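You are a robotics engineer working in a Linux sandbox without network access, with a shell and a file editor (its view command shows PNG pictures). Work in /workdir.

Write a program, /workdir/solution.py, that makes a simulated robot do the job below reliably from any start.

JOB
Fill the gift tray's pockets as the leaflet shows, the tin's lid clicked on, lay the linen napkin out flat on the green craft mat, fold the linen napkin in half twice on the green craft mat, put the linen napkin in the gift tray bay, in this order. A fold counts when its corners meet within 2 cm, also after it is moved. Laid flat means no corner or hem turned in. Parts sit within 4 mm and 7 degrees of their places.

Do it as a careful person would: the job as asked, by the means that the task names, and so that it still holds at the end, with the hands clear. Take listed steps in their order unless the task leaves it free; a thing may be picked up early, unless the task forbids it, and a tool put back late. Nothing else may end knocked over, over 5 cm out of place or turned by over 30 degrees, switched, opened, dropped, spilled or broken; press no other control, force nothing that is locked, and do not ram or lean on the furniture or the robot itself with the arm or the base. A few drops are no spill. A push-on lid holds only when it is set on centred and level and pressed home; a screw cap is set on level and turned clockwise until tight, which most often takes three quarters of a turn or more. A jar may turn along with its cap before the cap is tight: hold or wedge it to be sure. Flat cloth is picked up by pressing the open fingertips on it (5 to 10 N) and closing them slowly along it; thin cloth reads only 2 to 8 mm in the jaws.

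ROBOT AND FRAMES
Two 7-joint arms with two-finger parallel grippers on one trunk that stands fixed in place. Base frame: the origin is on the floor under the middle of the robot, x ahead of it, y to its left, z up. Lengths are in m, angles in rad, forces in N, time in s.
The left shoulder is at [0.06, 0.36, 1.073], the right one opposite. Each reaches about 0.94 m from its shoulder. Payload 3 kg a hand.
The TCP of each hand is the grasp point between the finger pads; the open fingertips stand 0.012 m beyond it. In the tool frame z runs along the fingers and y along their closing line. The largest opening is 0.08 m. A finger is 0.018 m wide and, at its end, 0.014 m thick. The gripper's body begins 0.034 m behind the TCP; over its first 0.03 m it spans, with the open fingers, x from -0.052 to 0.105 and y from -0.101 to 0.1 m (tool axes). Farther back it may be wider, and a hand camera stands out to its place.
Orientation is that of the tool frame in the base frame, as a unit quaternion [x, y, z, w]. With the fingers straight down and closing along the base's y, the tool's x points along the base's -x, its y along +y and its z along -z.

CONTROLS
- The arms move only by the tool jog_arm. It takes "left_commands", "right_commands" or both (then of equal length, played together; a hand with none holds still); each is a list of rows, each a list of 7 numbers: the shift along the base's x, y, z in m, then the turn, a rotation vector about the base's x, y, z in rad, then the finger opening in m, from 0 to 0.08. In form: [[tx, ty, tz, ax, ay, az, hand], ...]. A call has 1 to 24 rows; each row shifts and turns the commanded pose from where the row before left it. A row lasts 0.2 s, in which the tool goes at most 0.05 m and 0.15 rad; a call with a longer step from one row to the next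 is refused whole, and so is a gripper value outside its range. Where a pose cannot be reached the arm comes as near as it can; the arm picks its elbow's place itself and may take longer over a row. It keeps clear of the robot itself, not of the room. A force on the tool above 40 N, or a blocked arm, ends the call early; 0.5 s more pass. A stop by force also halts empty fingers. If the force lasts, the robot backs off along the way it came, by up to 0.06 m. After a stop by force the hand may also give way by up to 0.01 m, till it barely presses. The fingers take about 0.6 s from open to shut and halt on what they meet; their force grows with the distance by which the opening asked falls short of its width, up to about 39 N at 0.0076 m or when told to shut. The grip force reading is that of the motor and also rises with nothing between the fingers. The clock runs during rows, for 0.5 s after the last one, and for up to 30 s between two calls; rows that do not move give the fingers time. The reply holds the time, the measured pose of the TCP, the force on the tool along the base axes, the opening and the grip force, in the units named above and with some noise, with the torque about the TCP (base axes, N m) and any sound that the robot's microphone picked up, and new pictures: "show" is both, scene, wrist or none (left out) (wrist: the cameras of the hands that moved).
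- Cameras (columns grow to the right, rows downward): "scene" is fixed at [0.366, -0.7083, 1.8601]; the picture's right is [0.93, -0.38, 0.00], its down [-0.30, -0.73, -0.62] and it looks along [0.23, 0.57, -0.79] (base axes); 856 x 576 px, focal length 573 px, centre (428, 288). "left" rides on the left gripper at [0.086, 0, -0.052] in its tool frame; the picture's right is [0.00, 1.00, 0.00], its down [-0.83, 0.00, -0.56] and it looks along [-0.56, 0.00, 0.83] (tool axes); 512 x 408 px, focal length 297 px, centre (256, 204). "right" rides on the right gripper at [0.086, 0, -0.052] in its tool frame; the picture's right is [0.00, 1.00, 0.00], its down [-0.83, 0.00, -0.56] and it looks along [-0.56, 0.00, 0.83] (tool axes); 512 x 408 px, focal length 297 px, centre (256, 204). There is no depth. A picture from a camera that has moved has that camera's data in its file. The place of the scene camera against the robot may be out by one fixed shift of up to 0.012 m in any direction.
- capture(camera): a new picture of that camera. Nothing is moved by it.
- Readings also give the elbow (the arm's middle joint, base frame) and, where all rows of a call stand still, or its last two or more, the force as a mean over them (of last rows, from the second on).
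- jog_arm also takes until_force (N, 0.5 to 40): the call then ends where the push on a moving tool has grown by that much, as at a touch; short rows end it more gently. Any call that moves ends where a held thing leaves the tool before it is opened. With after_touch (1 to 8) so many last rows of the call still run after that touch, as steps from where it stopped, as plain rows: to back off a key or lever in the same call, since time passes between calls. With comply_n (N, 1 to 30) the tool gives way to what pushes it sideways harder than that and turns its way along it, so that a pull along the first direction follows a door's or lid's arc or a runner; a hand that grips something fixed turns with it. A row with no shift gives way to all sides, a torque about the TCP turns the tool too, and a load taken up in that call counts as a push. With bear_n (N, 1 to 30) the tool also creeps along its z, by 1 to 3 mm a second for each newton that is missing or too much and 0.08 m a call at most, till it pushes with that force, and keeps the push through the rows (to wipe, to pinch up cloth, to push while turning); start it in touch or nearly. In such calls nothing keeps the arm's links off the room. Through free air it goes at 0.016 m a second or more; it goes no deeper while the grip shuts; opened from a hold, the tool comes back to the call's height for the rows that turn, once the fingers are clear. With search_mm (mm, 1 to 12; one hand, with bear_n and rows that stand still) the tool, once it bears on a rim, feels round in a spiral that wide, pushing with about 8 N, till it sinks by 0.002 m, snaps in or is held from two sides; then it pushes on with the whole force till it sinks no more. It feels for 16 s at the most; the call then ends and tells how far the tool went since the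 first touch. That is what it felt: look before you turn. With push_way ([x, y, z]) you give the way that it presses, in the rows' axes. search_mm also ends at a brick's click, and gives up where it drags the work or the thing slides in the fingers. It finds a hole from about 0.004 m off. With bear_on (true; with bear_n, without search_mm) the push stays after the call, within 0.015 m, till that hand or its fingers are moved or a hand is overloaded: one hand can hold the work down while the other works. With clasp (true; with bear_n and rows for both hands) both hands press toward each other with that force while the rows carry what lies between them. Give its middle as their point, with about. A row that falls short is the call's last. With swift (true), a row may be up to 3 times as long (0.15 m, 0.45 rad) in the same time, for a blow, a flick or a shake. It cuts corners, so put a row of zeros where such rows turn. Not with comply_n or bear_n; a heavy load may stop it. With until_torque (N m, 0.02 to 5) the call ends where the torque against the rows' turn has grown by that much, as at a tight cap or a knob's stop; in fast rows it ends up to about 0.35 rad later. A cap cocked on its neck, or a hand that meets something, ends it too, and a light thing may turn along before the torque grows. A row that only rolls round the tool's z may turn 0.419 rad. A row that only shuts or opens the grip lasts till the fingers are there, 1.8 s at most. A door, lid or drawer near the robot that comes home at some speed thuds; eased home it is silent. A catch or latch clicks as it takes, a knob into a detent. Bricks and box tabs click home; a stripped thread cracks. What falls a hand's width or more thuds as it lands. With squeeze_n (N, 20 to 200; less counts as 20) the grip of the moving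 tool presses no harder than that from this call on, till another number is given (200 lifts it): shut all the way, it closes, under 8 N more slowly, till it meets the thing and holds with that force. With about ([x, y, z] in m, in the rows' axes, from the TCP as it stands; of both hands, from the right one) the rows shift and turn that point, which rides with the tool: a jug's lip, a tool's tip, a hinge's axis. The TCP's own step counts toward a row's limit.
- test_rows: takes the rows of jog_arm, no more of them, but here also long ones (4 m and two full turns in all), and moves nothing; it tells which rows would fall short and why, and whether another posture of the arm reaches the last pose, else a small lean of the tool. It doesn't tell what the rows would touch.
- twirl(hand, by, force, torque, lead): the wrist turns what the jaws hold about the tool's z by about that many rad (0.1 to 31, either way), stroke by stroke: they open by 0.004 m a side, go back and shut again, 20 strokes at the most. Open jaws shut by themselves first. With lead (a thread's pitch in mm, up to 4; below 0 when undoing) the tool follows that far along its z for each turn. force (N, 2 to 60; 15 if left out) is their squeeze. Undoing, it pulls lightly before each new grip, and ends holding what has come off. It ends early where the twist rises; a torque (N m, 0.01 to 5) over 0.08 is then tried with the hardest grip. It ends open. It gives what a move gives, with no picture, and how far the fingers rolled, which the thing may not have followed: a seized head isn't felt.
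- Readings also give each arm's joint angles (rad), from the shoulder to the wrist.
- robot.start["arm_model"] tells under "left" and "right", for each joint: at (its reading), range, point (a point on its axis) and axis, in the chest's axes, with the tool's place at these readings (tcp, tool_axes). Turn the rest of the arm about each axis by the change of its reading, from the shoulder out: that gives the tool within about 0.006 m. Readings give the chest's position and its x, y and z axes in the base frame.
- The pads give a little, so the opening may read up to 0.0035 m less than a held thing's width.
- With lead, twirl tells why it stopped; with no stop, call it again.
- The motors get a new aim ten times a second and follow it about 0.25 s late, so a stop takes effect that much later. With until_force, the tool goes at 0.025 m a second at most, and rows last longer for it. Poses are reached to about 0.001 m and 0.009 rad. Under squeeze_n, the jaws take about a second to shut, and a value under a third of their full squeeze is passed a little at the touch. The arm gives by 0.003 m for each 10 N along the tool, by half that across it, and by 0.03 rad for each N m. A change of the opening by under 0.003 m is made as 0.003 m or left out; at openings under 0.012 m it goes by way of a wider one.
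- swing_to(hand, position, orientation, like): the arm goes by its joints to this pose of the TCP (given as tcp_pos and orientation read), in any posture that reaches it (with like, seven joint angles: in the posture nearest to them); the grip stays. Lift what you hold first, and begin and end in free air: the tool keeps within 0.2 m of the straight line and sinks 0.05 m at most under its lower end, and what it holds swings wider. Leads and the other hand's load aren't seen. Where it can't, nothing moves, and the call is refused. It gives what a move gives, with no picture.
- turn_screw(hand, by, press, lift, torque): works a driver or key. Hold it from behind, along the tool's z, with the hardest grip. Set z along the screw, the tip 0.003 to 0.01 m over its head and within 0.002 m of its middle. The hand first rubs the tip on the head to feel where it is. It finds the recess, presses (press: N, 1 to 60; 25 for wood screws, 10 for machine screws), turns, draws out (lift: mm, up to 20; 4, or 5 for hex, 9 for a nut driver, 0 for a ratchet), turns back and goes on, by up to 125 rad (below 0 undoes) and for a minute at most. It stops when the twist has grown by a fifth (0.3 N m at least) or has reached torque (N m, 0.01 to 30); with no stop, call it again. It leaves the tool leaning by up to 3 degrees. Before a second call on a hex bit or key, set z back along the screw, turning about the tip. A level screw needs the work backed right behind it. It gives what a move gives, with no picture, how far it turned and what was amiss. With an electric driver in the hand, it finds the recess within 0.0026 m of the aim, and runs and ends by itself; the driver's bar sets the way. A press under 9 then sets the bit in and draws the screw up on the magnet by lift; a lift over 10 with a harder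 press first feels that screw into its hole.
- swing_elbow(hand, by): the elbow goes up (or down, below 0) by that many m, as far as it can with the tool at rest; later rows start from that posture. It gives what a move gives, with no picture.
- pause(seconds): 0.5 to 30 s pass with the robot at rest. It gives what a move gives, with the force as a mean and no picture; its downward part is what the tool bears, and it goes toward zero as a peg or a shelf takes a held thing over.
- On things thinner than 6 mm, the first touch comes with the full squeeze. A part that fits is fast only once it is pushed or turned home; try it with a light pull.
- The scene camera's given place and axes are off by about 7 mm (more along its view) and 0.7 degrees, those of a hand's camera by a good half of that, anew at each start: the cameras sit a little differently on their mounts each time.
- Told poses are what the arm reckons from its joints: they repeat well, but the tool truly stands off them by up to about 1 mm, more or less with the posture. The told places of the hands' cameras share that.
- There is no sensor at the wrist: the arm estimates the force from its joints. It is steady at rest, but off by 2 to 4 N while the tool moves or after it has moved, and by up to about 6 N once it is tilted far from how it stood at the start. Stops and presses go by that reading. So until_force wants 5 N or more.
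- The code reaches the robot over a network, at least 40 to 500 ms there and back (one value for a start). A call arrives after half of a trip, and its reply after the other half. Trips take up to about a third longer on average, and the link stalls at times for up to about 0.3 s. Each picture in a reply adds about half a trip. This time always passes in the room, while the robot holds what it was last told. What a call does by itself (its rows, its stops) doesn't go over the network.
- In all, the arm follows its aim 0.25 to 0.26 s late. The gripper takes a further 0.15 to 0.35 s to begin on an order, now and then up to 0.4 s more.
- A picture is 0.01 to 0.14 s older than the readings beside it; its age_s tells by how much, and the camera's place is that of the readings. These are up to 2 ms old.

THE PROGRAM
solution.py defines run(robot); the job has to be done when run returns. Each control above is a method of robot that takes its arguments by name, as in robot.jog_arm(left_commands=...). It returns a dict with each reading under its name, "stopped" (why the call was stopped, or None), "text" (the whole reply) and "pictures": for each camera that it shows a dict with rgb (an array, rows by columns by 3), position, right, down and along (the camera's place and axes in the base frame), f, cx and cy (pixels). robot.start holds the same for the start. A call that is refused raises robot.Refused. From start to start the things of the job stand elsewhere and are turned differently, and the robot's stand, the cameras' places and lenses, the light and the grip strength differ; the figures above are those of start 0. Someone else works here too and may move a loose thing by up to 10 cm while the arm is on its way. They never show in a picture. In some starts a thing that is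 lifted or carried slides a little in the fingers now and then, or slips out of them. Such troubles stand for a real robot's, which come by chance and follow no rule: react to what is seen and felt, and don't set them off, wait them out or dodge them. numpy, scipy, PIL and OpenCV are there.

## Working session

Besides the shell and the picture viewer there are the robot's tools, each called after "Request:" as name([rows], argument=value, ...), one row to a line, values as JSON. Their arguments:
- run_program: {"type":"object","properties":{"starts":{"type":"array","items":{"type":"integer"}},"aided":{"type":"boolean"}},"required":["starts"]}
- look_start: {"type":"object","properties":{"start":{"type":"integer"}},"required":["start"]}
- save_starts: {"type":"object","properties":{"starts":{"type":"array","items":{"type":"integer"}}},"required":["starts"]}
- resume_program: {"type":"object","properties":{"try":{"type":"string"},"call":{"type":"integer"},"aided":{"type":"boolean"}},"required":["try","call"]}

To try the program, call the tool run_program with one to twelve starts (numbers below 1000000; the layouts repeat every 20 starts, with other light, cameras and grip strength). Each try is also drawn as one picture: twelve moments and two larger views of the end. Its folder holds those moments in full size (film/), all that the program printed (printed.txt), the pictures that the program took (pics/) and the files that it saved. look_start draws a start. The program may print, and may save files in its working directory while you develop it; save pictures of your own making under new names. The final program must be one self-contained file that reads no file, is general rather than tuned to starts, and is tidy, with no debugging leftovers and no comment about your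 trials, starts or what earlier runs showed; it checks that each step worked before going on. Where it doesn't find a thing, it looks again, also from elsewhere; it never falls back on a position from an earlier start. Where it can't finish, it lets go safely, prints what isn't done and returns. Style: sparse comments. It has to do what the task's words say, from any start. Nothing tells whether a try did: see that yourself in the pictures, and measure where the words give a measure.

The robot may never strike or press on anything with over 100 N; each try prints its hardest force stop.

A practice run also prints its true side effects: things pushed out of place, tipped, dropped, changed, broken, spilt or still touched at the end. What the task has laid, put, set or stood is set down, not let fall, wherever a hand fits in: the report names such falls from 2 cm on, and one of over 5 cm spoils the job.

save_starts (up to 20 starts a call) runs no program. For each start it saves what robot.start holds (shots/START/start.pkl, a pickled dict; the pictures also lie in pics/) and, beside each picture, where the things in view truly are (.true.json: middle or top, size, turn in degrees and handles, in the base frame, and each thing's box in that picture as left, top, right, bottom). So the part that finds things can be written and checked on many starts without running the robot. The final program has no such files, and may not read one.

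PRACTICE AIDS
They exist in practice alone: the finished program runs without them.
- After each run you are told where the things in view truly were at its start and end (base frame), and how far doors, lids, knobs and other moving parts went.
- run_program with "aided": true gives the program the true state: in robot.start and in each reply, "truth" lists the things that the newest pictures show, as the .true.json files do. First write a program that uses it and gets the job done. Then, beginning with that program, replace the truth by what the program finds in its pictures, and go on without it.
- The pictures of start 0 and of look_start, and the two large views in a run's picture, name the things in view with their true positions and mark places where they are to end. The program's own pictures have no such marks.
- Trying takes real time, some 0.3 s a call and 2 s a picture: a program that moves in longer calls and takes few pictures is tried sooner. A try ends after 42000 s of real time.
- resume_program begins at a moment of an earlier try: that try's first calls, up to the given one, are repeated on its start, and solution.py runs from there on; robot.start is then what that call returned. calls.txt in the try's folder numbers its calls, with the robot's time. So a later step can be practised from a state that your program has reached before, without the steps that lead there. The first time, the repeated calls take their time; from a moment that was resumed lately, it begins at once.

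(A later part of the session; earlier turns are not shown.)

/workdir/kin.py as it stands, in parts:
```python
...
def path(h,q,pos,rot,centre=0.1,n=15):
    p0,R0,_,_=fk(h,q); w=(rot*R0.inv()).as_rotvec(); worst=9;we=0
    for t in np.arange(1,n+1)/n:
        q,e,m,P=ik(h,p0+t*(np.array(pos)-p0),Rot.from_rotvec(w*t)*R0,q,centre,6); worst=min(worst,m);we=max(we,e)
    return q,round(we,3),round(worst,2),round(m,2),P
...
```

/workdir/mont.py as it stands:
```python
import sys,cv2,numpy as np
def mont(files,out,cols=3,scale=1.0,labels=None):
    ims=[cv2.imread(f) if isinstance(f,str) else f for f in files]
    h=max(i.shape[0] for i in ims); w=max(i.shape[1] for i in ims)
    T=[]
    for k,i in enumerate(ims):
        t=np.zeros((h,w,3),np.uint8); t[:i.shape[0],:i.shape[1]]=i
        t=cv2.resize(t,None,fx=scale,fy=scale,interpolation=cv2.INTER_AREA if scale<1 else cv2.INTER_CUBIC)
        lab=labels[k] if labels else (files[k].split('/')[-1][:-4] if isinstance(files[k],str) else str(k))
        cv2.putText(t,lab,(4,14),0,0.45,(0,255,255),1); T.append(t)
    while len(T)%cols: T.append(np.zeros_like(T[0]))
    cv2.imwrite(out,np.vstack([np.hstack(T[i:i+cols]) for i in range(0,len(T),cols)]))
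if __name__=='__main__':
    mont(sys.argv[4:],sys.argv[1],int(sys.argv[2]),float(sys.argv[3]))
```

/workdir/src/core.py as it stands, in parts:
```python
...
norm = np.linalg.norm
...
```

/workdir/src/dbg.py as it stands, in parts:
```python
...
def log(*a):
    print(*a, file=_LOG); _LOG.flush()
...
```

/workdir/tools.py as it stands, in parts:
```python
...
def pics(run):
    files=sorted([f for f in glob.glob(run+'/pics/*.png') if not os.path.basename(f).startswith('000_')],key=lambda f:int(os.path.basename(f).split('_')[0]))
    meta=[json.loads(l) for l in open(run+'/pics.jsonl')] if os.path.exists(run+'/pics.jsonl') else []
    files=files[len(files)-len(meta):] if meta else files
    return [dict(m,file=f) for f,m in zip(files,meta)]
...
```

View /workdir/v/a.png

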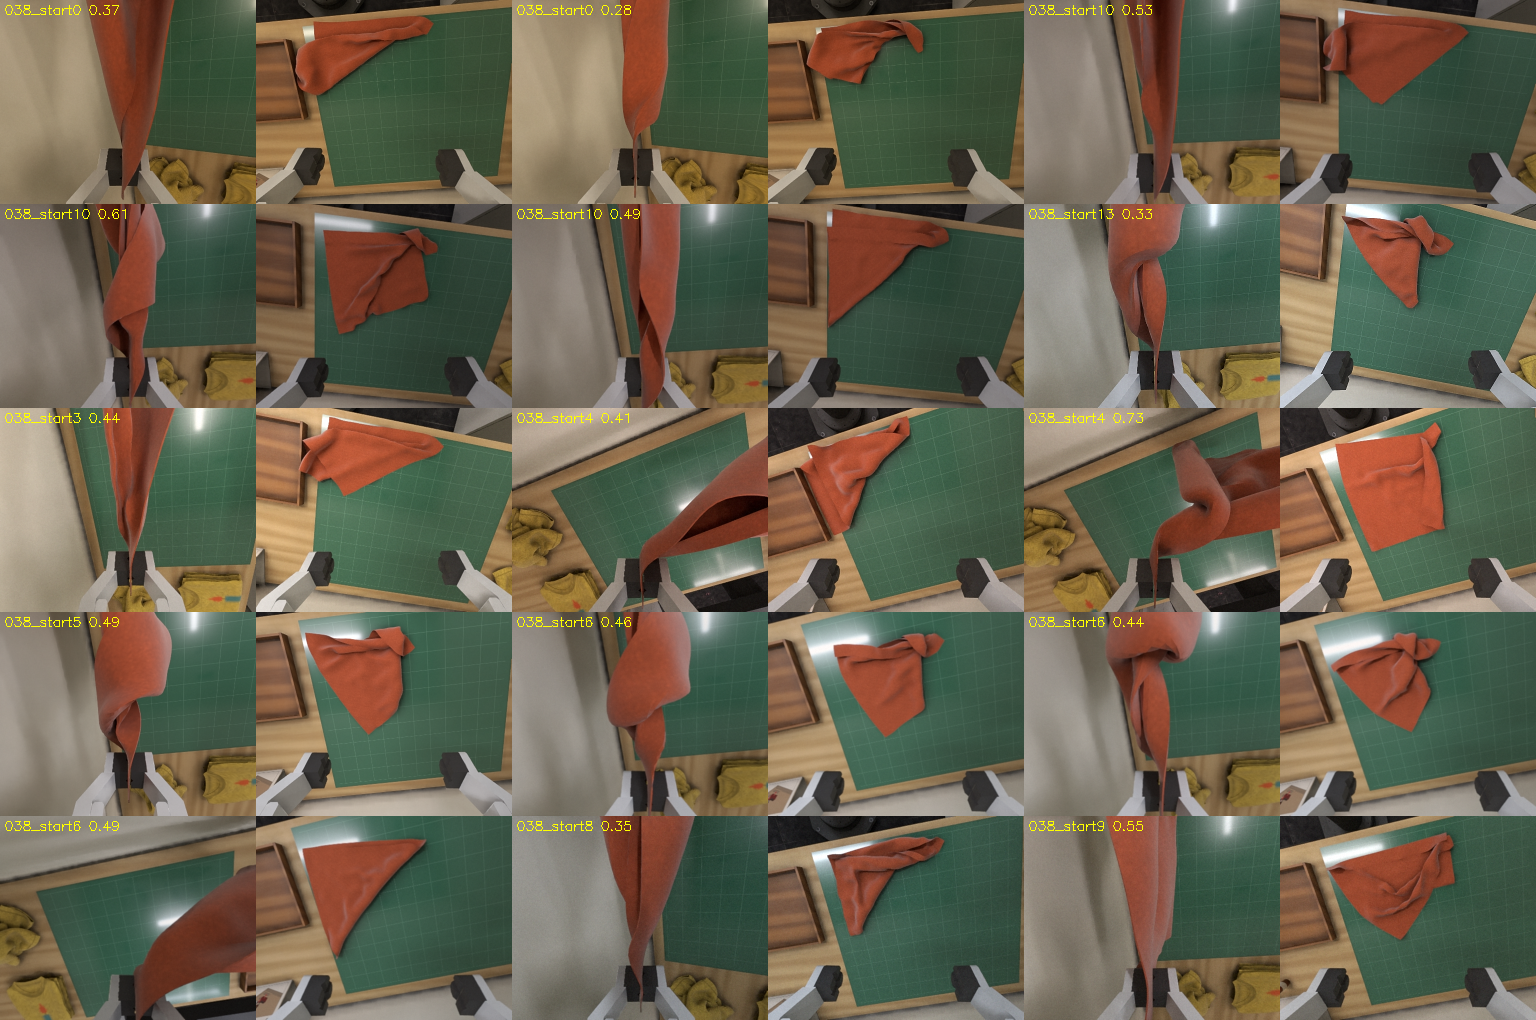

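```bash
cd /workdir && cat > an15.py <<'E'
from tools import *
import re,sys
F=[];L=[]
for r in sorted(glob.glob('runs/'+sys.argv[1])):
    P=pics(r); log=open(r+'/log.txt').read()
    G=re.findall(r'GAPS o1 (\d+) (\w+) (.*)',log); S=re.findall(r'SHAPE o1 (.*) at',log); pre=[re.findall(r'SHAPE o (.*)',x)[-1] for x in log.split('## F1')[:-1]]
    idx=[i for i,p in enumerate(P) if p['tag']=='o1' and P[i-1]['tag']!='o1']
    for k,i in enumerate(idx):
        print(r[5:],'gap',G[k][0],G[k][2],'\n     pre',pre[k],'\n     post',S[k])
        j=max(j for j in range(i) if P[j]['tag']=='o')
        F+=[P[x]['file'] for x in (j,j+1,j+2,j+3,j+4,i)]; L+=[r[5:]+' gap '+G[k][0],'','','','','']
mont(F[:36],'v/a.png',6,0.5,L[:36]); 
if F[36:]: mont(F[36:],'v/b.png',6,0.5,L[36:])
E
python3 an15.py '038*'; grep -E "^    def |^def |\"\"\"" src/cloth_old.py src/cloth_v2.py src/cloth_v3.py | cut -d: -f2- | grep '"""' | awk '!s[$0]++' | cut -c1-170
```

```text
038_start0 gap 21 [[5, -173, -1], [4, -162, -1], [-13, 173, -1], [5, 162, 1]] 17 
     pre [333, 330, 333, 332] skew 6 dent 5.2 blunt [4, 5, 2, 1] area 0.984 at [1, 2] open 1.0 true [329, 336, 335, 335] 5 z [3, 1, 3, 1] top 7 
     post [334, 169, 343, 162] skew -7 dent 9.6 blunt [2, 6, 11, 2] area 0.498
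038_start1 gap 41 [[-2, -177, 1], [21, 159, 0], [-17, 175, 0], [-1, -158, 0]] 17 
     pre [333, 330, 337, 336] skew 4 dent 5.1 blunt [2, 4, 3, 2] area 0.994 at [-1, 2] open 0.99 true [332, 338, 337, 336] 2 z [1, 1, 1, 1] top 4 
     post [336, 150, 351, 166] skew -2 dent 13.9 blunt [1, 11, 17, 1] area 0.483
038_start11 gap 8 [[3, -168, 1], [-5, -165, 0], [-1, 167, -3], [2, 167, 2]] 15 
     pre [335, 328, 334, 333] skew -1 dent 3.2 blunt [5, 1, 2, 4] area 0.986 at [-1, 1] open 0.99 true [331, 331, 334, 338] 7 z [1, 1, 5, 1] top 7 
     post [336, 167, 333, 166] skew 0 dent 4.7 blunt [1, 1, 1, 1] area 0.499
038_start13 gap 7 [[3, -168, 3], [2, 166, -1], [-3, 166, -1], [-1, -163, -1]] 18 
     pre [335, 332, 332, 329] skew -1 dent 5.4 blunt [2, 1, 5, 6] area 0.981 at [-3, 2] open 1.0 true [330, 334, 333, 336] 1 z [1, 3, 1, 1] top 5 
     post [338, 153, 333, 153] skew 10 dent 3.2 blunt [4, 1, 2, 5] area 0.456
038_start14 gap 37 [[-16, -177, 0], [3, 159, 1], [-4, 174, 0], [16, -158, 0]] 17 
     pre [332, 327, 335, 331] skew -5 dent 4.3 blunt [3, 2, 3, 1] area 0.981 at [0, 0] open 0.99 true [333, 337, 335, 334] -4 z [1, 1, 1, 1] top 4 
     post [336, 171, 346, 165] skew 12 dent 15.9 blunt [3, 18, 2, 2] area 0.508
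038_start14 gap 39 [[-16, -179, 0], [3, 158, 0], [-4, 177, 0], [16, -156, 0]] 17 
     pre [334, 331, 336, 333] skew 5 dent 3.5 blunt [1, 3, 2, 1] area 0.991 at [1, 2] open 1.0 true [335, 338, 338, 337] 4 z [1, 1, 1, 1] top 4 
     post [335, 171, 354, 164] skew 8 dent 20.4 blunt [2, 23, 4, 2] area 0.510
038_start4 gap 24 [[-7, -175, 0], [0, 162, 2], [-4, 173, 0], [12, -160, 0]] 23 
     pre [335, 334, 335, 334] skew 5 dent 3.5 blunt [1, 5, 1, 4] area 0.996 at [0, 0] open 1.0 true [334, 337, 336, 336] -2 z [1, 1, 1, 1] top 5 
     post [333, 172, 350, 154] skew 5 dent 14.6 blunt [5, 17, 5, 5] area 0.490
038_start5 gap 29 [[-19, -176, -1], [4, -157, -1], [8, 172, -1], [9, 160, 3]] 29 
     pre [334, 330, 336, 338] skew 7 dent 5.9 blunt [2, 3, 2, 2] area 0.998 at [-2, 0] open 1.0 true [333, 338, 336, 337] 6 z [1, 1, 2, 1] top 5 
     post [333, 161, 347, 169] skew 14 dent 14.9 blunt [2, 17, 2, 4] area 0.496
038_start8 gap 39 [[-12, -182, 1], [8, 154, 0], [1, 172, 0], [3, -146, 0]] 17 
     pre [332, 328, 336, 332] skew 1 dent 4.7 blunt [4, 3, 3, 1] area 0.984 at [0, 1] open 0.99 true [332, 336, 337, 335] 1 z [1, 1, 1, 1] top 6 
     post [334, 171, 351, 165] skew 11 dent 17.2 blunt [3, 26, 3, 2] area 0.508
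038_start9 gap 7 [[3, -169, 4], [2, 167, -1], [-3, 167, -2], [-2, -165, 1]] 22 
     pre [333, 330, 336, 334] skew 0 dent 3.6 blunt [3, 1, 4, 3] area 0.990 at [-2, 1] open 0.98 true [335, 331, 335, 335] 1 z [1, 2, 1, 1] top 5 
     post [336, 173, 337, 149] skew -8 dent 3.8 blunt [4, 1, 4, 1] area 0.483
038_start9 gap 17 [[2, -168, -5], [-3, -164, -5], [2, 170, -3], [-2, 162, 12]] 18 
     pre [331, 334, 334, 333] skew 4 dent 4.2 blunt [0, 4, 3, 0] area 0.990 at [1, 2] open 0.99 true [332, 337, 332, 329] 11 z [4, 1, 16, 1] top 16 
     post [333, 161, 337, 169] skew 10 dent 6.9 blunt [9, 6, 4, 2] area 0.489
    """The pose that sets both fingertips down at xy, or None where it is out of reach."""
    """Where and how a hand pinches; slide is the way it goes while it shuts."""
    """Closes along one edge of a corner, with that edge between the fingertips."""
    """The work on the napkin."""
        """A place given from the near right corner of the napkin's place on the mat."""
        """Lowers fingertips on to cloth; many layers may stop them early."""
        """Both hands on a level line; the left one stands across the heading angle from the right one."""
        """Stations from where both hands are to a bar."""
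        """Lifts the cloth with both hands, then draws it over the mat from x0 to x1."""
        """Sets both pinches down and opens them along the held edge."""
        """The left hand draws the cloth over the mat; gives the outline of the end that trails."""
        """From any heap to two neighbouring corners in the hands."""
    """Outward leans that keep the wrists apart over a narrow hold; both cameras face the right end."""
    """Cloth held taut between both hands; its angle is the bearing from the right hand to the left one."""
        """Finds the mat and on it the napkin's place, whose origin is the corner that both arms reach."""
        """The right hand looks at an end that trails near xy."""
        """Sets down on the mat whatever the hands still hold."""
        """Carries the bar gently, rising first."""
        """Lifts the cloth clear, then draws it out as the right hand sinks from start to end."""
        """Sets both pinches down and opens them while the hands shift."""
        """Draws the napkin toward the robot and smooths the held hem down."""
        """Draws the napkin away from the robot, so that its free hem comes to lie near."""
        """Pinches for two neighbouring corners, and whether the cloth lies ahead of them."""
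        """A pinch for the left hand at what looks most like a corner, with the way into the cloth."""
        """The left hand draws the cloth over the mat, so that its lowest corner trails toward the right arm."""
        """From any heap to two neighbouring corners in the hands; else gives where a corner may lie."""
        """Pinches the two hems at the ends of a crease."""
        """Lays the doubled cloth down behind its crease and tips the crease over."""
    """The pose that presses both fingertips down at xy, or None where it is out of reach."""
    """One fingertip draws the corner along the hem to the other; the camera is outside where the wrist allows."""
    """Closes from an end of any shape toward the cloth behind it."""
    """Cloth held taut between the hands; its angle is the bearing from the right hand to the left one."""
        """Carries the hold gently, rising first."""
        """Lifts the cloth clear, then draws it along a path of distances from the origin and heights."""
        """Poses for setting a hold down that stay in reach over a shift away from the robot."""
        """Sets the pinches down and opens them on the cloth, which smooths their pleats out again."""
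        """Draws the napkin out behind the held hem, whose middle ends at hem."""
        """The pinch with the lowest score that fits and has not just failed."""
        """A pinch for the left hand at what looks most like a corner."""
        """The right hand takes the corner that trails behind the left hand's pinch."""
        """Both hands draw the cloth toward the robot; the left one changes to the corner that trails."""
        """Pinches two corners along the edges that lead into the cloth."""
        """Where the end that lies below the hands has its corners."""
        """Lays the free half down from hem on, then brings the held end back on to it."""
```

View /workdir/v/a.png

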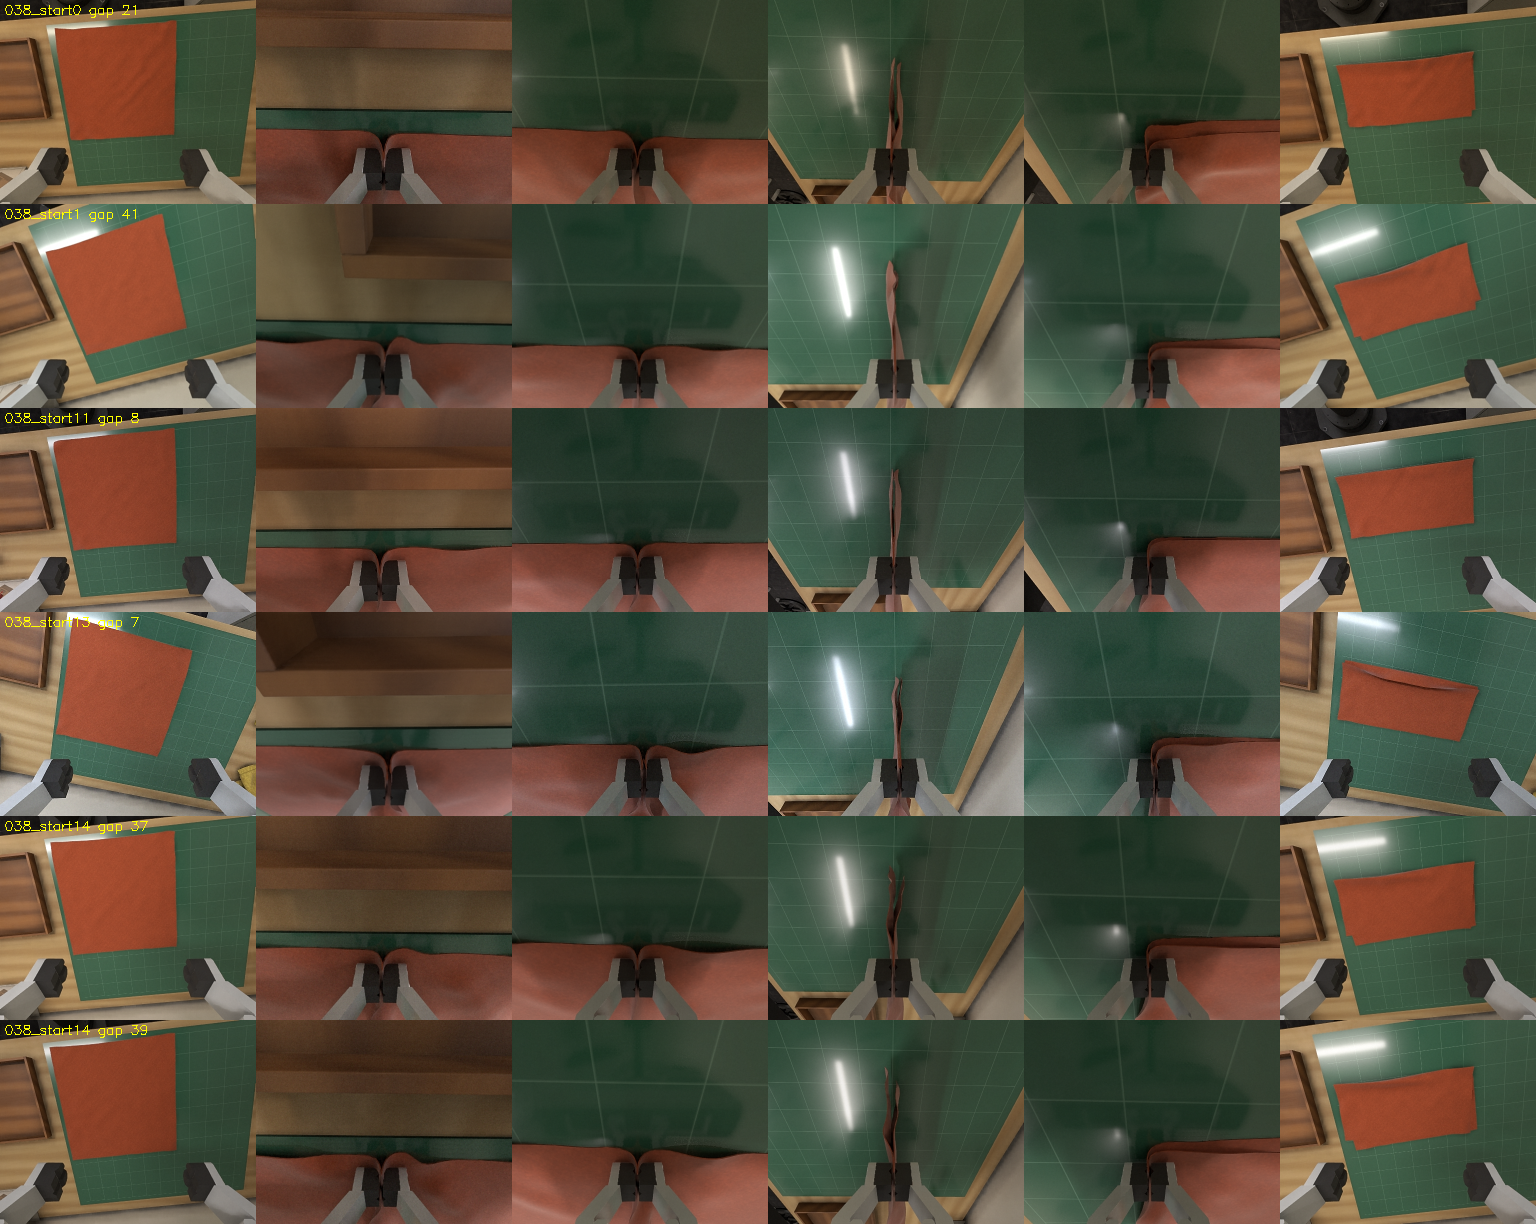

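View /workdir/v/b.png

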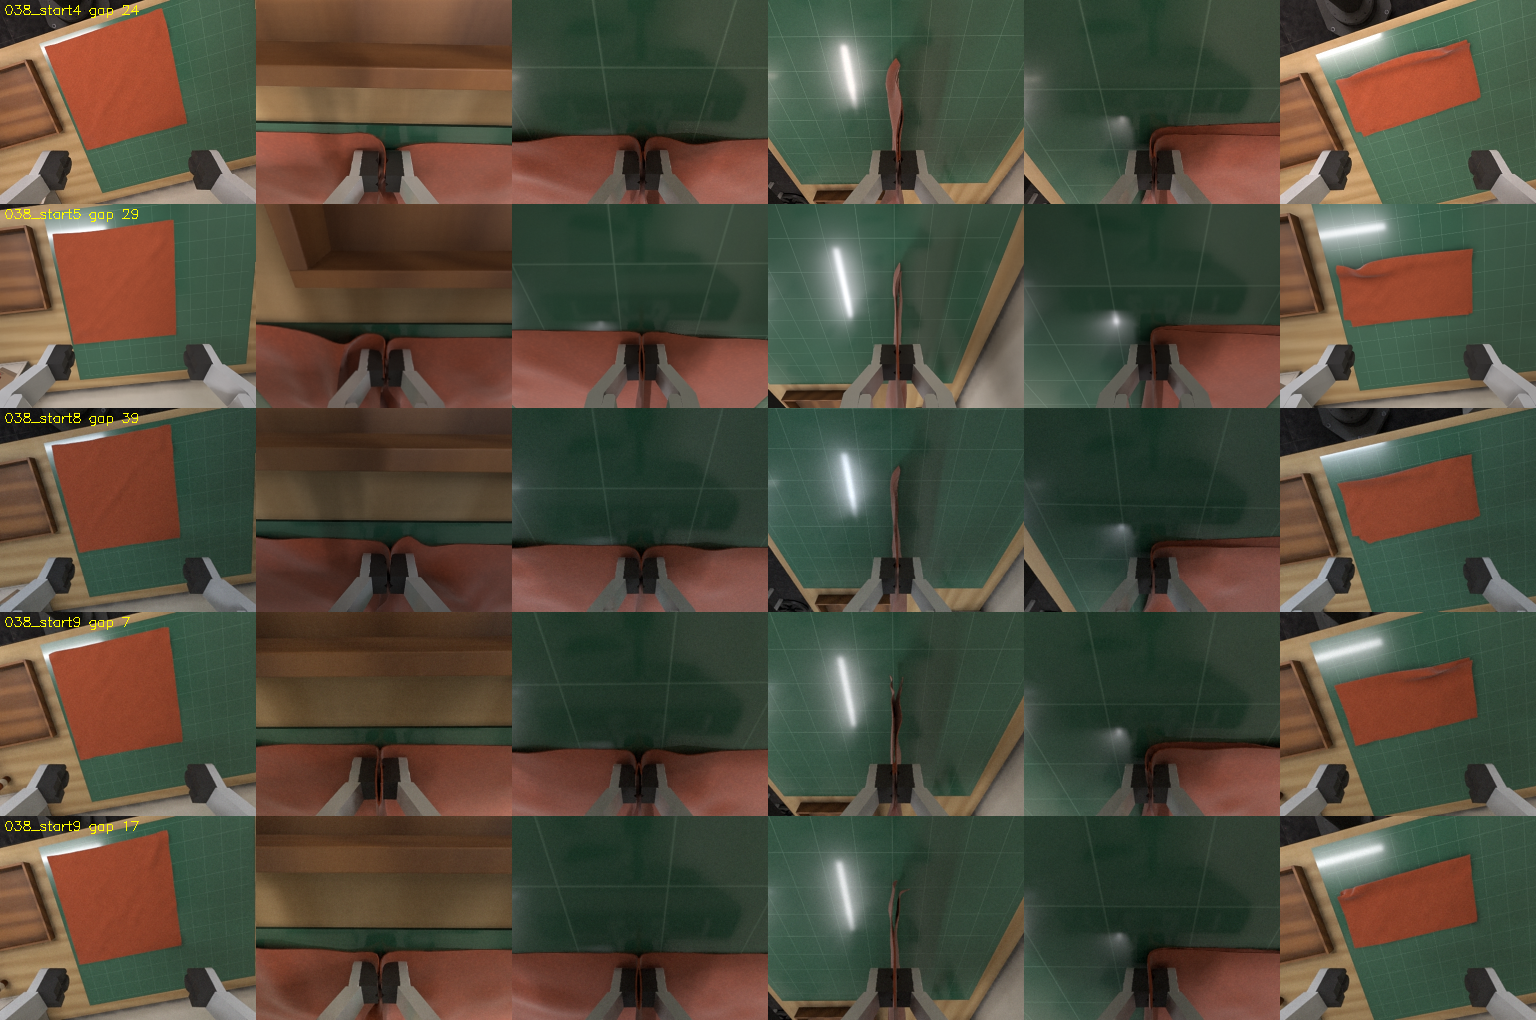

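```bash
cd /workdir && cat > an16.py <<'E'
from tools import *
import re,sys
from scipy.spatial.transform import Rotation as Rot
def nap(p):
    n=[t for t in p['truth'] or [] if t['name']=='linen napkin']
    return np.array(n[0]['own_corners']) if n else None
rows=[]
for r in sorted(sum([glob.glob('runs/'+x) for x in sys.argv[1].split(',')],[])):
    if not os.path.exists(r+'/pics.jsonl'): continue
    P=pics(r); log=open(r+'/log.txt').read(); m=re.search(r"'b1': ([0-9.]+)",log); b1=float(m.group(1)) if m else 0.06
    for i in [i for i,p in enumerate(P) if p['tag']=='o1' and P[i-1]['tag']!='o1']:
        js=[j for j in range(i) if P[j]['tag']=='o']
        if not js: continue
        j=max(js); a=nap(P[j]); z=nap(P[i])
        if a is None or z is None: continue
        d=a[:,:2]-a[:,:2].mean(0); o=[int(np.argmax(d@k)) for k in ((-1,-1),(1,-1),(1,1),(-1,1))]
        for p in P[j+1:j+3]:
            h=p['cam']; n,f=(o[0],o[1]) if h=='right' else (o[3],o[2]); b=nap(p)
            t=np.array(p['state'][h+'_tcp_pos']); R=Rot.from_quat(p['state'][h+'_orientation']); t=t+R.apply([0,0,0.012])
            u=(a[f]-a[n])[:2]; Ln=np.linalg.norm(u); u/=Ln; v=np.array([-u[1],u[0]])*(1 if h=='right' else -1); e=(t-(a[f]+a[n])/2)[:2]
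            mv=None if b is None else ((b[n]-a[n])[:2]@u*1000,-(b[f]-a[f])[:2]@u*1000)
            tilt=np.degrees(np.arccos(-R.apply([0,0,1])[2])); yv=R.apply([0,1,0]); sk=np.degrees(np.arcsin(yv[:2]@v))
            rows.append((b1,h,e@u*1000,"%s %s b%.0f off %5.1f in %4.1f len %3.0f lean %2.0f skew %3.0f moved %s  xgap %4.0f ygap %4.0f"%(r[5:].ljust(12),h[0],b1*1000,e@u*1000,e@v*1000,Ln*1000,tilt,sk,mv and '%3.0f %3.0f'%mv,(z[f]-z[n])[0]*1000,(z[f]-z[n])[1]*1000)))
for x in sorted(rows): print(x[3])
E
python3 an16.py '03[5-8]*'
```

```text
036_start6   l b60 off  -0.9 in 16.2 len 332 lean  0 skew  -2 moved  23  20  xgap    8 ygap   -7
036_start4   l b60 off  -0.6 in 15.6 len 337 lean  0 skew  -2 moved  23  23  xgap    4 ygap   -6
036_start8   l b60 off   0.6 in 14.4 len 335 lean  0 skew  -2 moved  23  22  xgap    5 ygap   -2
038_start8   l b60 off   0.9 in 16.6 len 335 lean  0 skew  -1 moved  25  20  xgap    7 ygap  -18
036_start10  l b60 off   1.0 in 16.1 len 333 lean  0 skew  -1 moved  24  20  xgap    7 ygap   -3
036_start9   l b60 off   1.3 in 15.2 len 336 lean  0 skew  -2 moved  25  21  xgap    6 ygap    0
037_start4   l b60 off   1.3 in 18.6 len 331 lean  0 skew  -0 moved  27  21  xgap    3 ygap    0
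035_start6   l b60 off   1.8 in 13.0 len 330 lean  0 skew  -3 moved  23  17  xgap    7 ygap  -12
037_start10  l b60 off   2.0 in 17.3 len 333 lean  0 skew  -2 moved  25  28  xgap   -9 ygap   10
038_start14  l b60 off   2.0 in 16.5 len 334 lean  0 skew  -1 moved  27  19  xgap    7 ygap  -15
037_start6   l b60 off   2.1 in 16.9 len 330 lean  0 skew  -2 moved  25  20  xgap    7 ygap  -19
038_start1   l b60 off   2.2 in 16.4 len 336 lean  0 skew  -1 moved  26  19  xgap   38 ygap  -16
038_start0   l b60 off   2.2 in 16.1 len 335 lean  0 skew  -2 moved  30  18  xgap   18 ygap  -11
037_start11  l b60 off   2.2 in 18.2 len 333 lean  0 skew  -1 moved  26  20  xgap    3 ygap    1
037_start8   l b60 off   2.4 in 16.7 len 334 lean  0 skew  -2 moved  43  15  xgap   18 ygap  -30
037_start5   l b60 off   2.4 in 16.7 len 330 lean  0 skew  -2 moved  20  30  xgap   47 ygap    1
037_start1   l b60 off   2.4 in 15.5 len 337 lean  1 skew  -2 moved  25  19  xgap    3 ygap   -6
035_start8   l b60 off   2.4 in 15.0 len 329 lean  0 skew  -4 moved  26  17  xgap    7 ygap    3
036_start14  l b60 off   2.7 in 18.0 len 336 lean  0 skew  -1 moved  25  21  xgap    4 ygap   -3
037_start14  l b60 off   2.7 in 15.2 len 333 lean  0 skew  -1 moved  25  19  xgap    8 ygap    2
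036_start0   l b60 off   2.7 in 17.3 len 336 lean  0 skew  -1 moved  26  20  xgap    7 ygap  -19
038_start14  l b60 off   3.9 in 17.7 len 337 lean  0 skew  -1 moved  26  19  xgap    7 ygap  -19
038_start11  l b60 off   3.9 in 14.3 len 338 lean  0 skew  -1 moved  27  19  xgap    3 ygap    0
038_start11  r b60 off  -1.6 in 16.0 len 331 lean  0 skew  -2 moved  23  22  xgap    8 ygap   -3
036_start8   r b60 off  -1.2 in 16.3 len 330 lean  0 skew  -4 moved  22  20  xgap    7 ygap   -8
036_start10  r b60 off  -0.5 in 17.5 len 334 lean  0 skew  -2 moved  18  28  xgap    2 ygap   -4
036_start4   r b60 off  -0.2 in 18.9 len 335 lean  1 skew  -3 moved  23  19  xgap    9 ygap   -5
037_start5   r b60 off   0.1 in 16.3 len 336 lean  0 skew  -2 moved  25  20  xgap    4 ygap   -7
037_start1   r b60 off   0.8 in 17.8 len 334 lean  0 skew  -3 moved  23  18  xgap    4 ygap   -7
036_start6   r b60 off   1.1 in 16.8 len 337 lean  0 skew  -3 moved  24  21  xgap    2 ygap   -8
035_start6   r b60 off   1.6 in 13.0 len 336 lean  0 skew  -3 moved  30  25  xgap    4 ygap   -8
036_start14  r b60 off   2.1 in 14.8 len 338 lean  0 skew  -3 moved  22  19  xgap    5 ygap   -5
037_start14  r b60 off   2.4 in 15.7 len 332 lean  0 skew  -3 moved  55  32  xgap   12 ygap  -35
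036_start9   r b60 off   2.6 in 17.8 len 337 lean  0 skew  -2 moved  25  21  xgap    5 ygap   -1
037_start11  r b60 off   3.0 in 15.2 len 335 lean  0 skew  -2 moved  25  20  xgap    2 ygap   -3
037_start10  r b60 off   3.1 in 19.2 len 336 lean  0 skew  -3 moved  63  29  xgap   18 ygap    6
037_start8   r b60 off   3.1 in 11.7 len 336 lean  0 skew  -3 moved   9  30  xgap  -32 ygap  -35
038_start14  r b60 off   3.5 in 16.2 len 337 lean  0 skew  -1 moved  12  31  xgap  -32 ygap  -19
036_start0   r b60 off   3.5 in 13.6 len 336 lean  0 skew  -3 moved  12  31  xgap  -14 ygap  -26
037_start4   r b60 off   3.6 in 17.3 len 336 lean  0 skew  -2 moved  26  19  xgap    2 ygap   -4
038_start8   r b60 off   4.6 in 15.8 len 336 lean  0 skew  -2 moved  20  29  xgap  -15 ygap  -36
038_start14  r b60 off   4.8 in 16.4 len 338 lean  0 skew  -2 moved  16  30  xgap  -32 ygap  -23
035_start8   r b60 off   4.9 in 11.6 len 337 lean  0 skew  -5 moved  36  30  xgap   71 ygap  -71
038_start1   r b60 off   5.2 in 15.7 len 338 lean  0 skew  -2 moved  20  30  xgap   -1 ygap  -19
037_start6   r b60 off   5.4 in  8.9 len 336 lean  0 skew  -5 moved  12  28  xgap  -31 ygap  -29
038_start0   r b60 off   5.8 in 15.9 len 336 lean  0 skew  -3 moved  25  19  xgap    1 ygap  -11
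038_start13  l b80 off  -0.0 in 11.4 len 336 lean  0 skew   0 moved  39  40  xgap    5 ygap    0
038_start9   l b80 off   0.9 in 17.7 len 335 lean  0 skew  -1 moved  39  36  xgap    5 ygap    0
038_start4   l b80 off   1.7 in 15.4 len 336 lean  0 skew  -0 moved  39  36  xgap    4 ygap  -11
038_start5   l b80 off   4.4 in 16.3 len 337 lean  0 skew  -1 moved  39  35  xgap    1 ygap  -12
038_start9   l b80 off   8.0 in 16.0 len 329 lean  0 skew  -1 moved  40  32  xgap   -4 ygap   -8
038_start13  r b80 off   1.3 in 25.0 len 334 lean  7 skew  -1 moved  39  36  xgap    4 ygap   -5
038_start9   r b80 off   2.1 in 15.4 len 331 lean  0 skew  -1 moved  38  36  xgap    5 ygap   -4
038_start9   r b80 off   5.5 in 16.4 len 337 lean  0 skew  -2 moved  39  34  xgap    5 ygap   -4
038_start5   r b80 off   5.8 in 17.0 len 338 lean  0 skew  -1 moved  39  57  xgap  -23 ygap  -19
038_start4   r b80 off   6.2 in 15.7 len 337 lean  0 skew  -1 moved  28  40  xgap  -19 ygap  -15
```

```bash
cd /workdir && for k in 3 13 1 14; do echo "-- $k"; grep -E "^SHAPE o |^## S|^## grab|^## comb|TROUBLE|stopped" runs/038_start$k/log.txt | cut -c1-190 | sed 's/^SHAPE o //' | awk '/^## S/{printf "%s ", $2; next} {print}'; done; python3 - <<'E'
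from tools import *
F=[];L=[]
for k in (3,13,1,14):
    P=[p for p in pics('runs/038_start%d'%k) if p['tag']=='o']
    for p in P:
        n=[t for t in p['truth'] if t['name']=='linen napkin'][0]
        if 0.8<n['lies_open']<0.995: F.append(p['file']); L.append('%d #%d %.2f'%(k,p['call'],n['lies_open']))
print(len(F))
mont(F[:24],'v/a.png',6,0.6,L[:24])
E
```

```text
-- 3
## grab
[402, 159, 240, 275] skew 151 dent 53.1 blunt [55, 4, 58, 36] area 0.430 at [-5, -51] open 0.44 true [324, 162, 376, 0] 51 z [1, 2, 1, 1] top 43
[393, 163, 238, 271] skew 147 dent 54.3 blunt [48, 1, 60, 35] area 0.424 at [-7, -43] open 0.44 true [324, 162, 376, 0] 51 z [1, 2, 1, 1] top 43
TROUBLE o the napkin does not lie flat
## grab
TROUBLE B no second corner came free
## grab
[295, 330, 322, 307] skew 37 dent 27.8 blunt [6, 11, 22, 1] area 0.849 at [-18, 17] open 0.86 true [315, 338, 334, 270] 48 z [4, -1, 3, 11] top 27
S2 [303, 328, 335, 327] skew -18 dent 28.0 blunt [7, 2, 9, 2] area 0.929 at [-2, 4] open 0.94 true [327, 337, 336, 305] -1 z [3, 1, 3, 4] top 20
S2 [326, 326, 330, 331] skew -3 dent 7.9 blunt [7, 2, 6, 4] area 0.961 at [-1, 4] open 0.98 true [328, 337, 333, 318] 0 z [3, 1, 3, 1] top 13
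S3 [330, 326, 328, 329] skew 2 dent 8.0 blunt [7, 2, 6, 2] area 0.963 at [-1, 4] open 0.98 true [330, 337, 332, 322] 5 z [3, 1, 3, 1] top 11
S2 [329, 325, 331, 331] skew -2 dent 8.5 blunt [7, 2, 5, 2] area 0.966 at [0, 4] open 0.98 true [329, 338, 333, 324] 3 z [3, 1, 3, 1] top 11
TROUBLE o the napkin does not lie flat
TROUBLE wall
-- 13
TROUBLE the tin is not between the fingers
50 t70.6 w181 jog {'until_force': 12} R [0.4294, -0.0402, 0.7967] F[-1.4, -1.6, 1.2] g0.0516 30.0N q[0.42, 0.39, 0.25, 2.41, -0.28, 0.36, 0.14] stopped in row 5 (right hand): the force on th
54 t75.1 w201 jog {'until_force': 12} R [0.4277, -0.0422, 0.7837] F[-1.7, -0.8, 1.0] g0.0516 30.0N q[0.44, 0.42, 0.23, 2.41, -0.3, 0.33, 0.15] stopped in row 7 (right hand): the force on the
71 t94.6 w262 jog {'until_force': 12} R [0.4935, -0.0421, 0.7824] F[-2.0, -1.0, 1.3] g0.052 29.8N q[0.46, 0.51, 0.15, 2.24, -0.17, 0.4, 0.49] stopped in row 7 (right hand): the force on the 
88 t113.1 w382 jog {'until_force': 12} R [0.4261, -0.0437, 0.7986] F[-0.8, -0.2, 1.4] g0.0564 29.9N q[0.41, 0.42, 0.29, 2.29, -0.22, 0.65, 0.09] stopped in row 5 (right hand): the force on t
89 t115.8 w414 jog {'until_force': 25} R [0.4261, -0.0434, 0.7931] F[-0.4, 1.2, 1.6] g0.056 28.9N q[0.41, 0.43, 0.28, 2.3, -0.24, 0.62, 0.11] heard: snap stopped in row 10 (right hand): the 
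94 t123.8 w467 jog {'until_force': 32} R [0.4272, -0.043, 0.8073] F[-0.9, -1.3, 3.0] g0.0 19.6N q[0.4, 0.36, 0.28, 2.43, -0.24, 0.39, 0.11] stopped in row 13 (right hand): the force on the t
109 t140.6 w569 jog {'until_force': 12} R [0.4941, -0.0424, 0.8004] F[-2.0, -0.5, 1.4] g0.0424 29.6N q[0.4, 0.47, 0.21, 2.25, -0.21, 0.45, 0.26] stopped in row 10 (right hand): the force on 
126 t160.8 w703 jog {'until_force': 12} R [0.3243, -0.04, 0.7984] F[0.8, 0.8, -0.1] g0.0148 15.8N q[0.43, 0.3, 0.41, 2.55, -0.51, 0.51, -0.27] stopped in row 3 (right hand): the force on the
130 t164.1 w733 jog {'until_force': 12} R [0.3248, -0.0417, 0.7979] F[0.4, 0.1, 0.1] g0.0148 16.6N q[0.43, 0.3, 0.41, 2.55, -0.51, 0.51, -0.27] stopped in row 3 (right hand): the force on th
134 t167.3 w752 jog {'until_force': 12} R [0.325, -0.0367, 0.7992] F[-0.5, -0.6, 0.0] g0.0152 17.2N q[0.43, 0.3, 0.42, 2.54, -0.5, 0.51, -0.27] stopped in row 3 (right hand): the force on th
138 t170.8 w765 jog {'until_force': 12} R [0.3258, -0.0442, 0.7959] F[-0.9, -0.7, 2.1] g0.0152 16.8N q[0.43, 0.3, 0.41, 2.55, -0.52, 0.5, -0.27] stopped in row 4 (right hand): the force on t
142 t174.5 w782 jog {'until_force': 12} R [0.322, -0.0389, 0.7817] F[0.2, -0.3, 0.6] g0.0152 17.0N q[0.46, 0.35, 0.38, 2.53, -0.56, 0.48, -0.22] stops so far: 1, the hardest at 40 N stopped 
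159 t195.0 w838 jog {'until_force': 12} R [0.3676, -0.0412, 0.7995] F[-1.8, -0.3, 2.2] g0.0264 29.6N q[0.55, 0.3, 0.22, 2.57, -0.21, 0.29, 0.69] stops so far: 1, the hardest at 40 N stopped 
163 t199.3 w857 jog {'until_force': 12} R [0.3677, -0.043, 0.7864] F[0.1, -0.8, 0.0] g0.0264 30.2N q[0.55, 0.34, 0.2, 2.56, -0.23, 0.25, 0.7] stops so far: 1, the hardest at 40 N stopped in 
## grab
[327, 335, 330, 323] skew 8 dent 6.2 blunt [2, 3, 5, 7] area 0.962 at [-7, 5] open 0.98 true [323, 333, 331, 331] 10 z [1, 3, 1, 1] top 9
S2 [335, 332, 332, 329] skew -1 dent 5.4 blunt [2, 1, 5, 6] area 0.981 at [-3, 2] open 1.0 true [330, 334, 333, 336] 1 z [1, 3, 1, 1] top 5
TROUBLE o1 the napkin's corners do not meet
## grab
[326, 335, 331, 314] skew 1 dent 42.4 blunt [3, 5, 2, 55] area 0.916 at [-18, 4] open 0.93 true [283, 336, 332, 228] -120 z [1, 0, 5, 6] top 27
[326, 335, 331, 315] skew 1 dent 41.6 blunt [2, 4, 2, 55] area 0.916 at [-18, 4] open 0.93 true [283, 336, 332, 228] -120 z [1, 0, 5, 6] top 27
S2 [329, 331, 334, 317] skew -16 dent 43.1 blunt [3, 3, 1, 56] area 0.919 at [-1, 2] open 0.93 true [287, 333, 334, 229] -133 z [1, 1, 2, 5] top 27
S2 [330, 331, 333, 315] skew -17 dent 42.7 blunt [5, 2, 1, 55] area 0.918 at [-2, 2] open 0.93 true [286, 333, 334, 228] -131 z [1, 1, 2, 6] top 27
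TROUBLE o the napkin does not lie flat
## grab
[205, 161, 290, 222] skew 5 dent 61.4 blunt [54, 33, 5, 2] area 0.320 at [-51, 83] open 0.33 true [295, 0, 301, 214] -6 z [34, 34, 3, 4] top 45
TROUBLE o the napkin does not lie flat
## grab
[328, 324, 330, 330] skew 16 dent 7.7 blunt [10, 6, 2, 2] area 0.956 at [-24, 1] open 0.97 true [325, 333, 328, 331] 9 z [3, -1, 1, 3] top 8
[328, 326, 330, 329] skew 15 dent 7.3 blunt [3, 6, 2, 2] area 0.960 at [-26, 0] open 0.97 true [325, 333, 328, 331] 9 z [3, -1, 1, 3] top 8
S2 [328, 315, 327, 324] skew -18 dent 9.3 blunt [4, 1, 2, 0] area 0.937 at [-1, 2] open 0.96 true [325, 329, 328, 330] -19 z [1, 1, 1, 3] top 16
S2 [327, 316, 328, 325] skew -19 dent 8.8 blunt [4, 1, 1, 1] area 0.941 at [-1, 2] open 0.96 true [324, 328, 330, 330] -19 z [1, 1, 1, 2] top 16
S2 [327, 316, 328, 325] skew -18 dent 8.6 blunt [4, 1, 2, 1] area 0.940 at [-1, 2] open 0.96 true [325, 328, 330, 329] -18 z [1, 1, 1, 3] top 15
TROUBLE o the napkin does not lie flat
TROUBLE wall
-- 1
## grab
[327, 329, 331, 333] skew 23 dent 6.8 blunt [2, 4, 2, 3] area 0.970 at [-2, -4] open 0.99 true [328, 337, 331, 332] 18 z [1, 1, 1, 1] top 6
S2 [333, 330, 337, 336] skew 4 dent 5.1 blunt [2, 4, 3, 2] area 0.994 at [-1, 2] open 0.99 true [332, 338, 337, 336] 2 z [1, 1, 1, 1] top 4
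TROUBLE o1 the napkin's corners do not meet
## grab
208 t429.3 w3013 jog  L [0.5093, 0.1874, 1.307] F[-0.2, 1.1, 1.9] g0.0 0.1N q[-0.31, -0.2, 0.49, 1.65, 0.33, 1.74, 0.78] stopped in row 3 (left hand): the held thing left the tool; the comma
TROUBLE grab a move ended early: stopped in row 3 (left hand): the held thing left the tool; the commanded pose is now the measured one
## grab
[333, 335, 317, 298] skew 45 dent 14.3 blunt [4, 19, 4, 7] area 0.906 at [-6, -2] open 0.92 true [321, 316, 306, 270] 28 z [2, 1, 1, 2] top 24
S2 [320, 325, 310, 296] skew -14 dent 7.3 blunt [1, 2, 4, 1] area 0.876 at [13, 20] open 0.89 true [321, 332, 314, 267] 6 z [1, 1, 1, 1] top 14
TROUBLE o the napkin does not lie flat
## grab
[325, 309, 331, 318] skew 5 dent 4.7 blunt [1, 4, 2, 5] area 0.918 at [3, -3] open 0.92 true [324, 300, 334, 300] -3 z [1, 1, 1, 1] top 8
S2 [326, 302, 332, 315] skew -21 dent 5.0 blunt [2, 0, 1, 4] area 0.907 at [9, 6] open 0.9 true [324, 291, 334, 298] -26 z [1, 1, 1, 1] top 13
S2 [327, 306, 332, 313] skew -20 dent 3.9 blunt [1, 1, 1, 4] area 0.910 at [5, 6] open 0.9 true [325, 295, 334, 297] -25 z [1, 1, 1, 1] top 11
TROUBLE o the napkin does not lie flat
TROUBLE wall
-- 14
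## grab
[324, 328, 329, 327] skew 26 dent 6.0 blunt [1, 4, 2, 1] area 0.953 at [-1, -1] open 0.97 true [328, 336, 331, 329] 20 z [1, 1, 1, 1] top 6
S2 [332, 327, 335, 331] skew -5 dent 4.3 blunt [3, 2, 3, 1] area 0.981 at [0, 0] open 0.99 true [333, 337, 335, 334] -4 z [1, 1, 1, 1] top 4
TROUBLE o1 the napkin's corners do not meet
## grab
[327, 331, 331, 331] skew 15 dent 4.4 blunt [1, 4, 2, 0] area 0.973 at [1, 5] open 1.0 true [330, 338, 334, 333] 13 z [1, 1, 1, 1] top 6
S2 [334, 331, 336, 333] skew 5 dent 3.5 blunt [1, 3, 2, 1] area 0.991 at [1, 2] open 1.0 true [335, 338, 338, 337] 4 z [1, 1, 1, 1] top 4
TROUBLE o1 the napkin's corners do not meet
## grab
[328, 328, 332, 329] skew 16 dent 6.8 blunt [3, 5, 1, 1] area 0.967 at [-17, 5] open 0.98 true [328, 337, 333, 332] 10 z [0, 0, 1, 3] top 9
S2 [330, 323, 329, 329] skew -8 dent 6.5 blunt [5, 1, 1, 1] area 0.960 at [-1, 2] open 0.97 true [329, 334, 333, 331] -9 z [1, 1, 1, 4] top 14
S3 548 t902.4 w6074 jog  L [0.3572, 0.4327, 0.7573] F[1.9, -2.4, 0.8] g0.012 0.1N q[-0.55, 0.27, 0.24, 2.89, -0.07, 0.1, 0.54] R [0.3582, 0.1461, 0.7558] F[0.1, -1.7, 0.5] g0.012 0.0N q[0.65, 0
TROUBLE S3 a move ended early: stopped in row 7 (left hand): the force on the tool passed its limit at 40 N (the readings are from after the stop); the commanded pose is now the measured one
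TROUBLE wall
26
```

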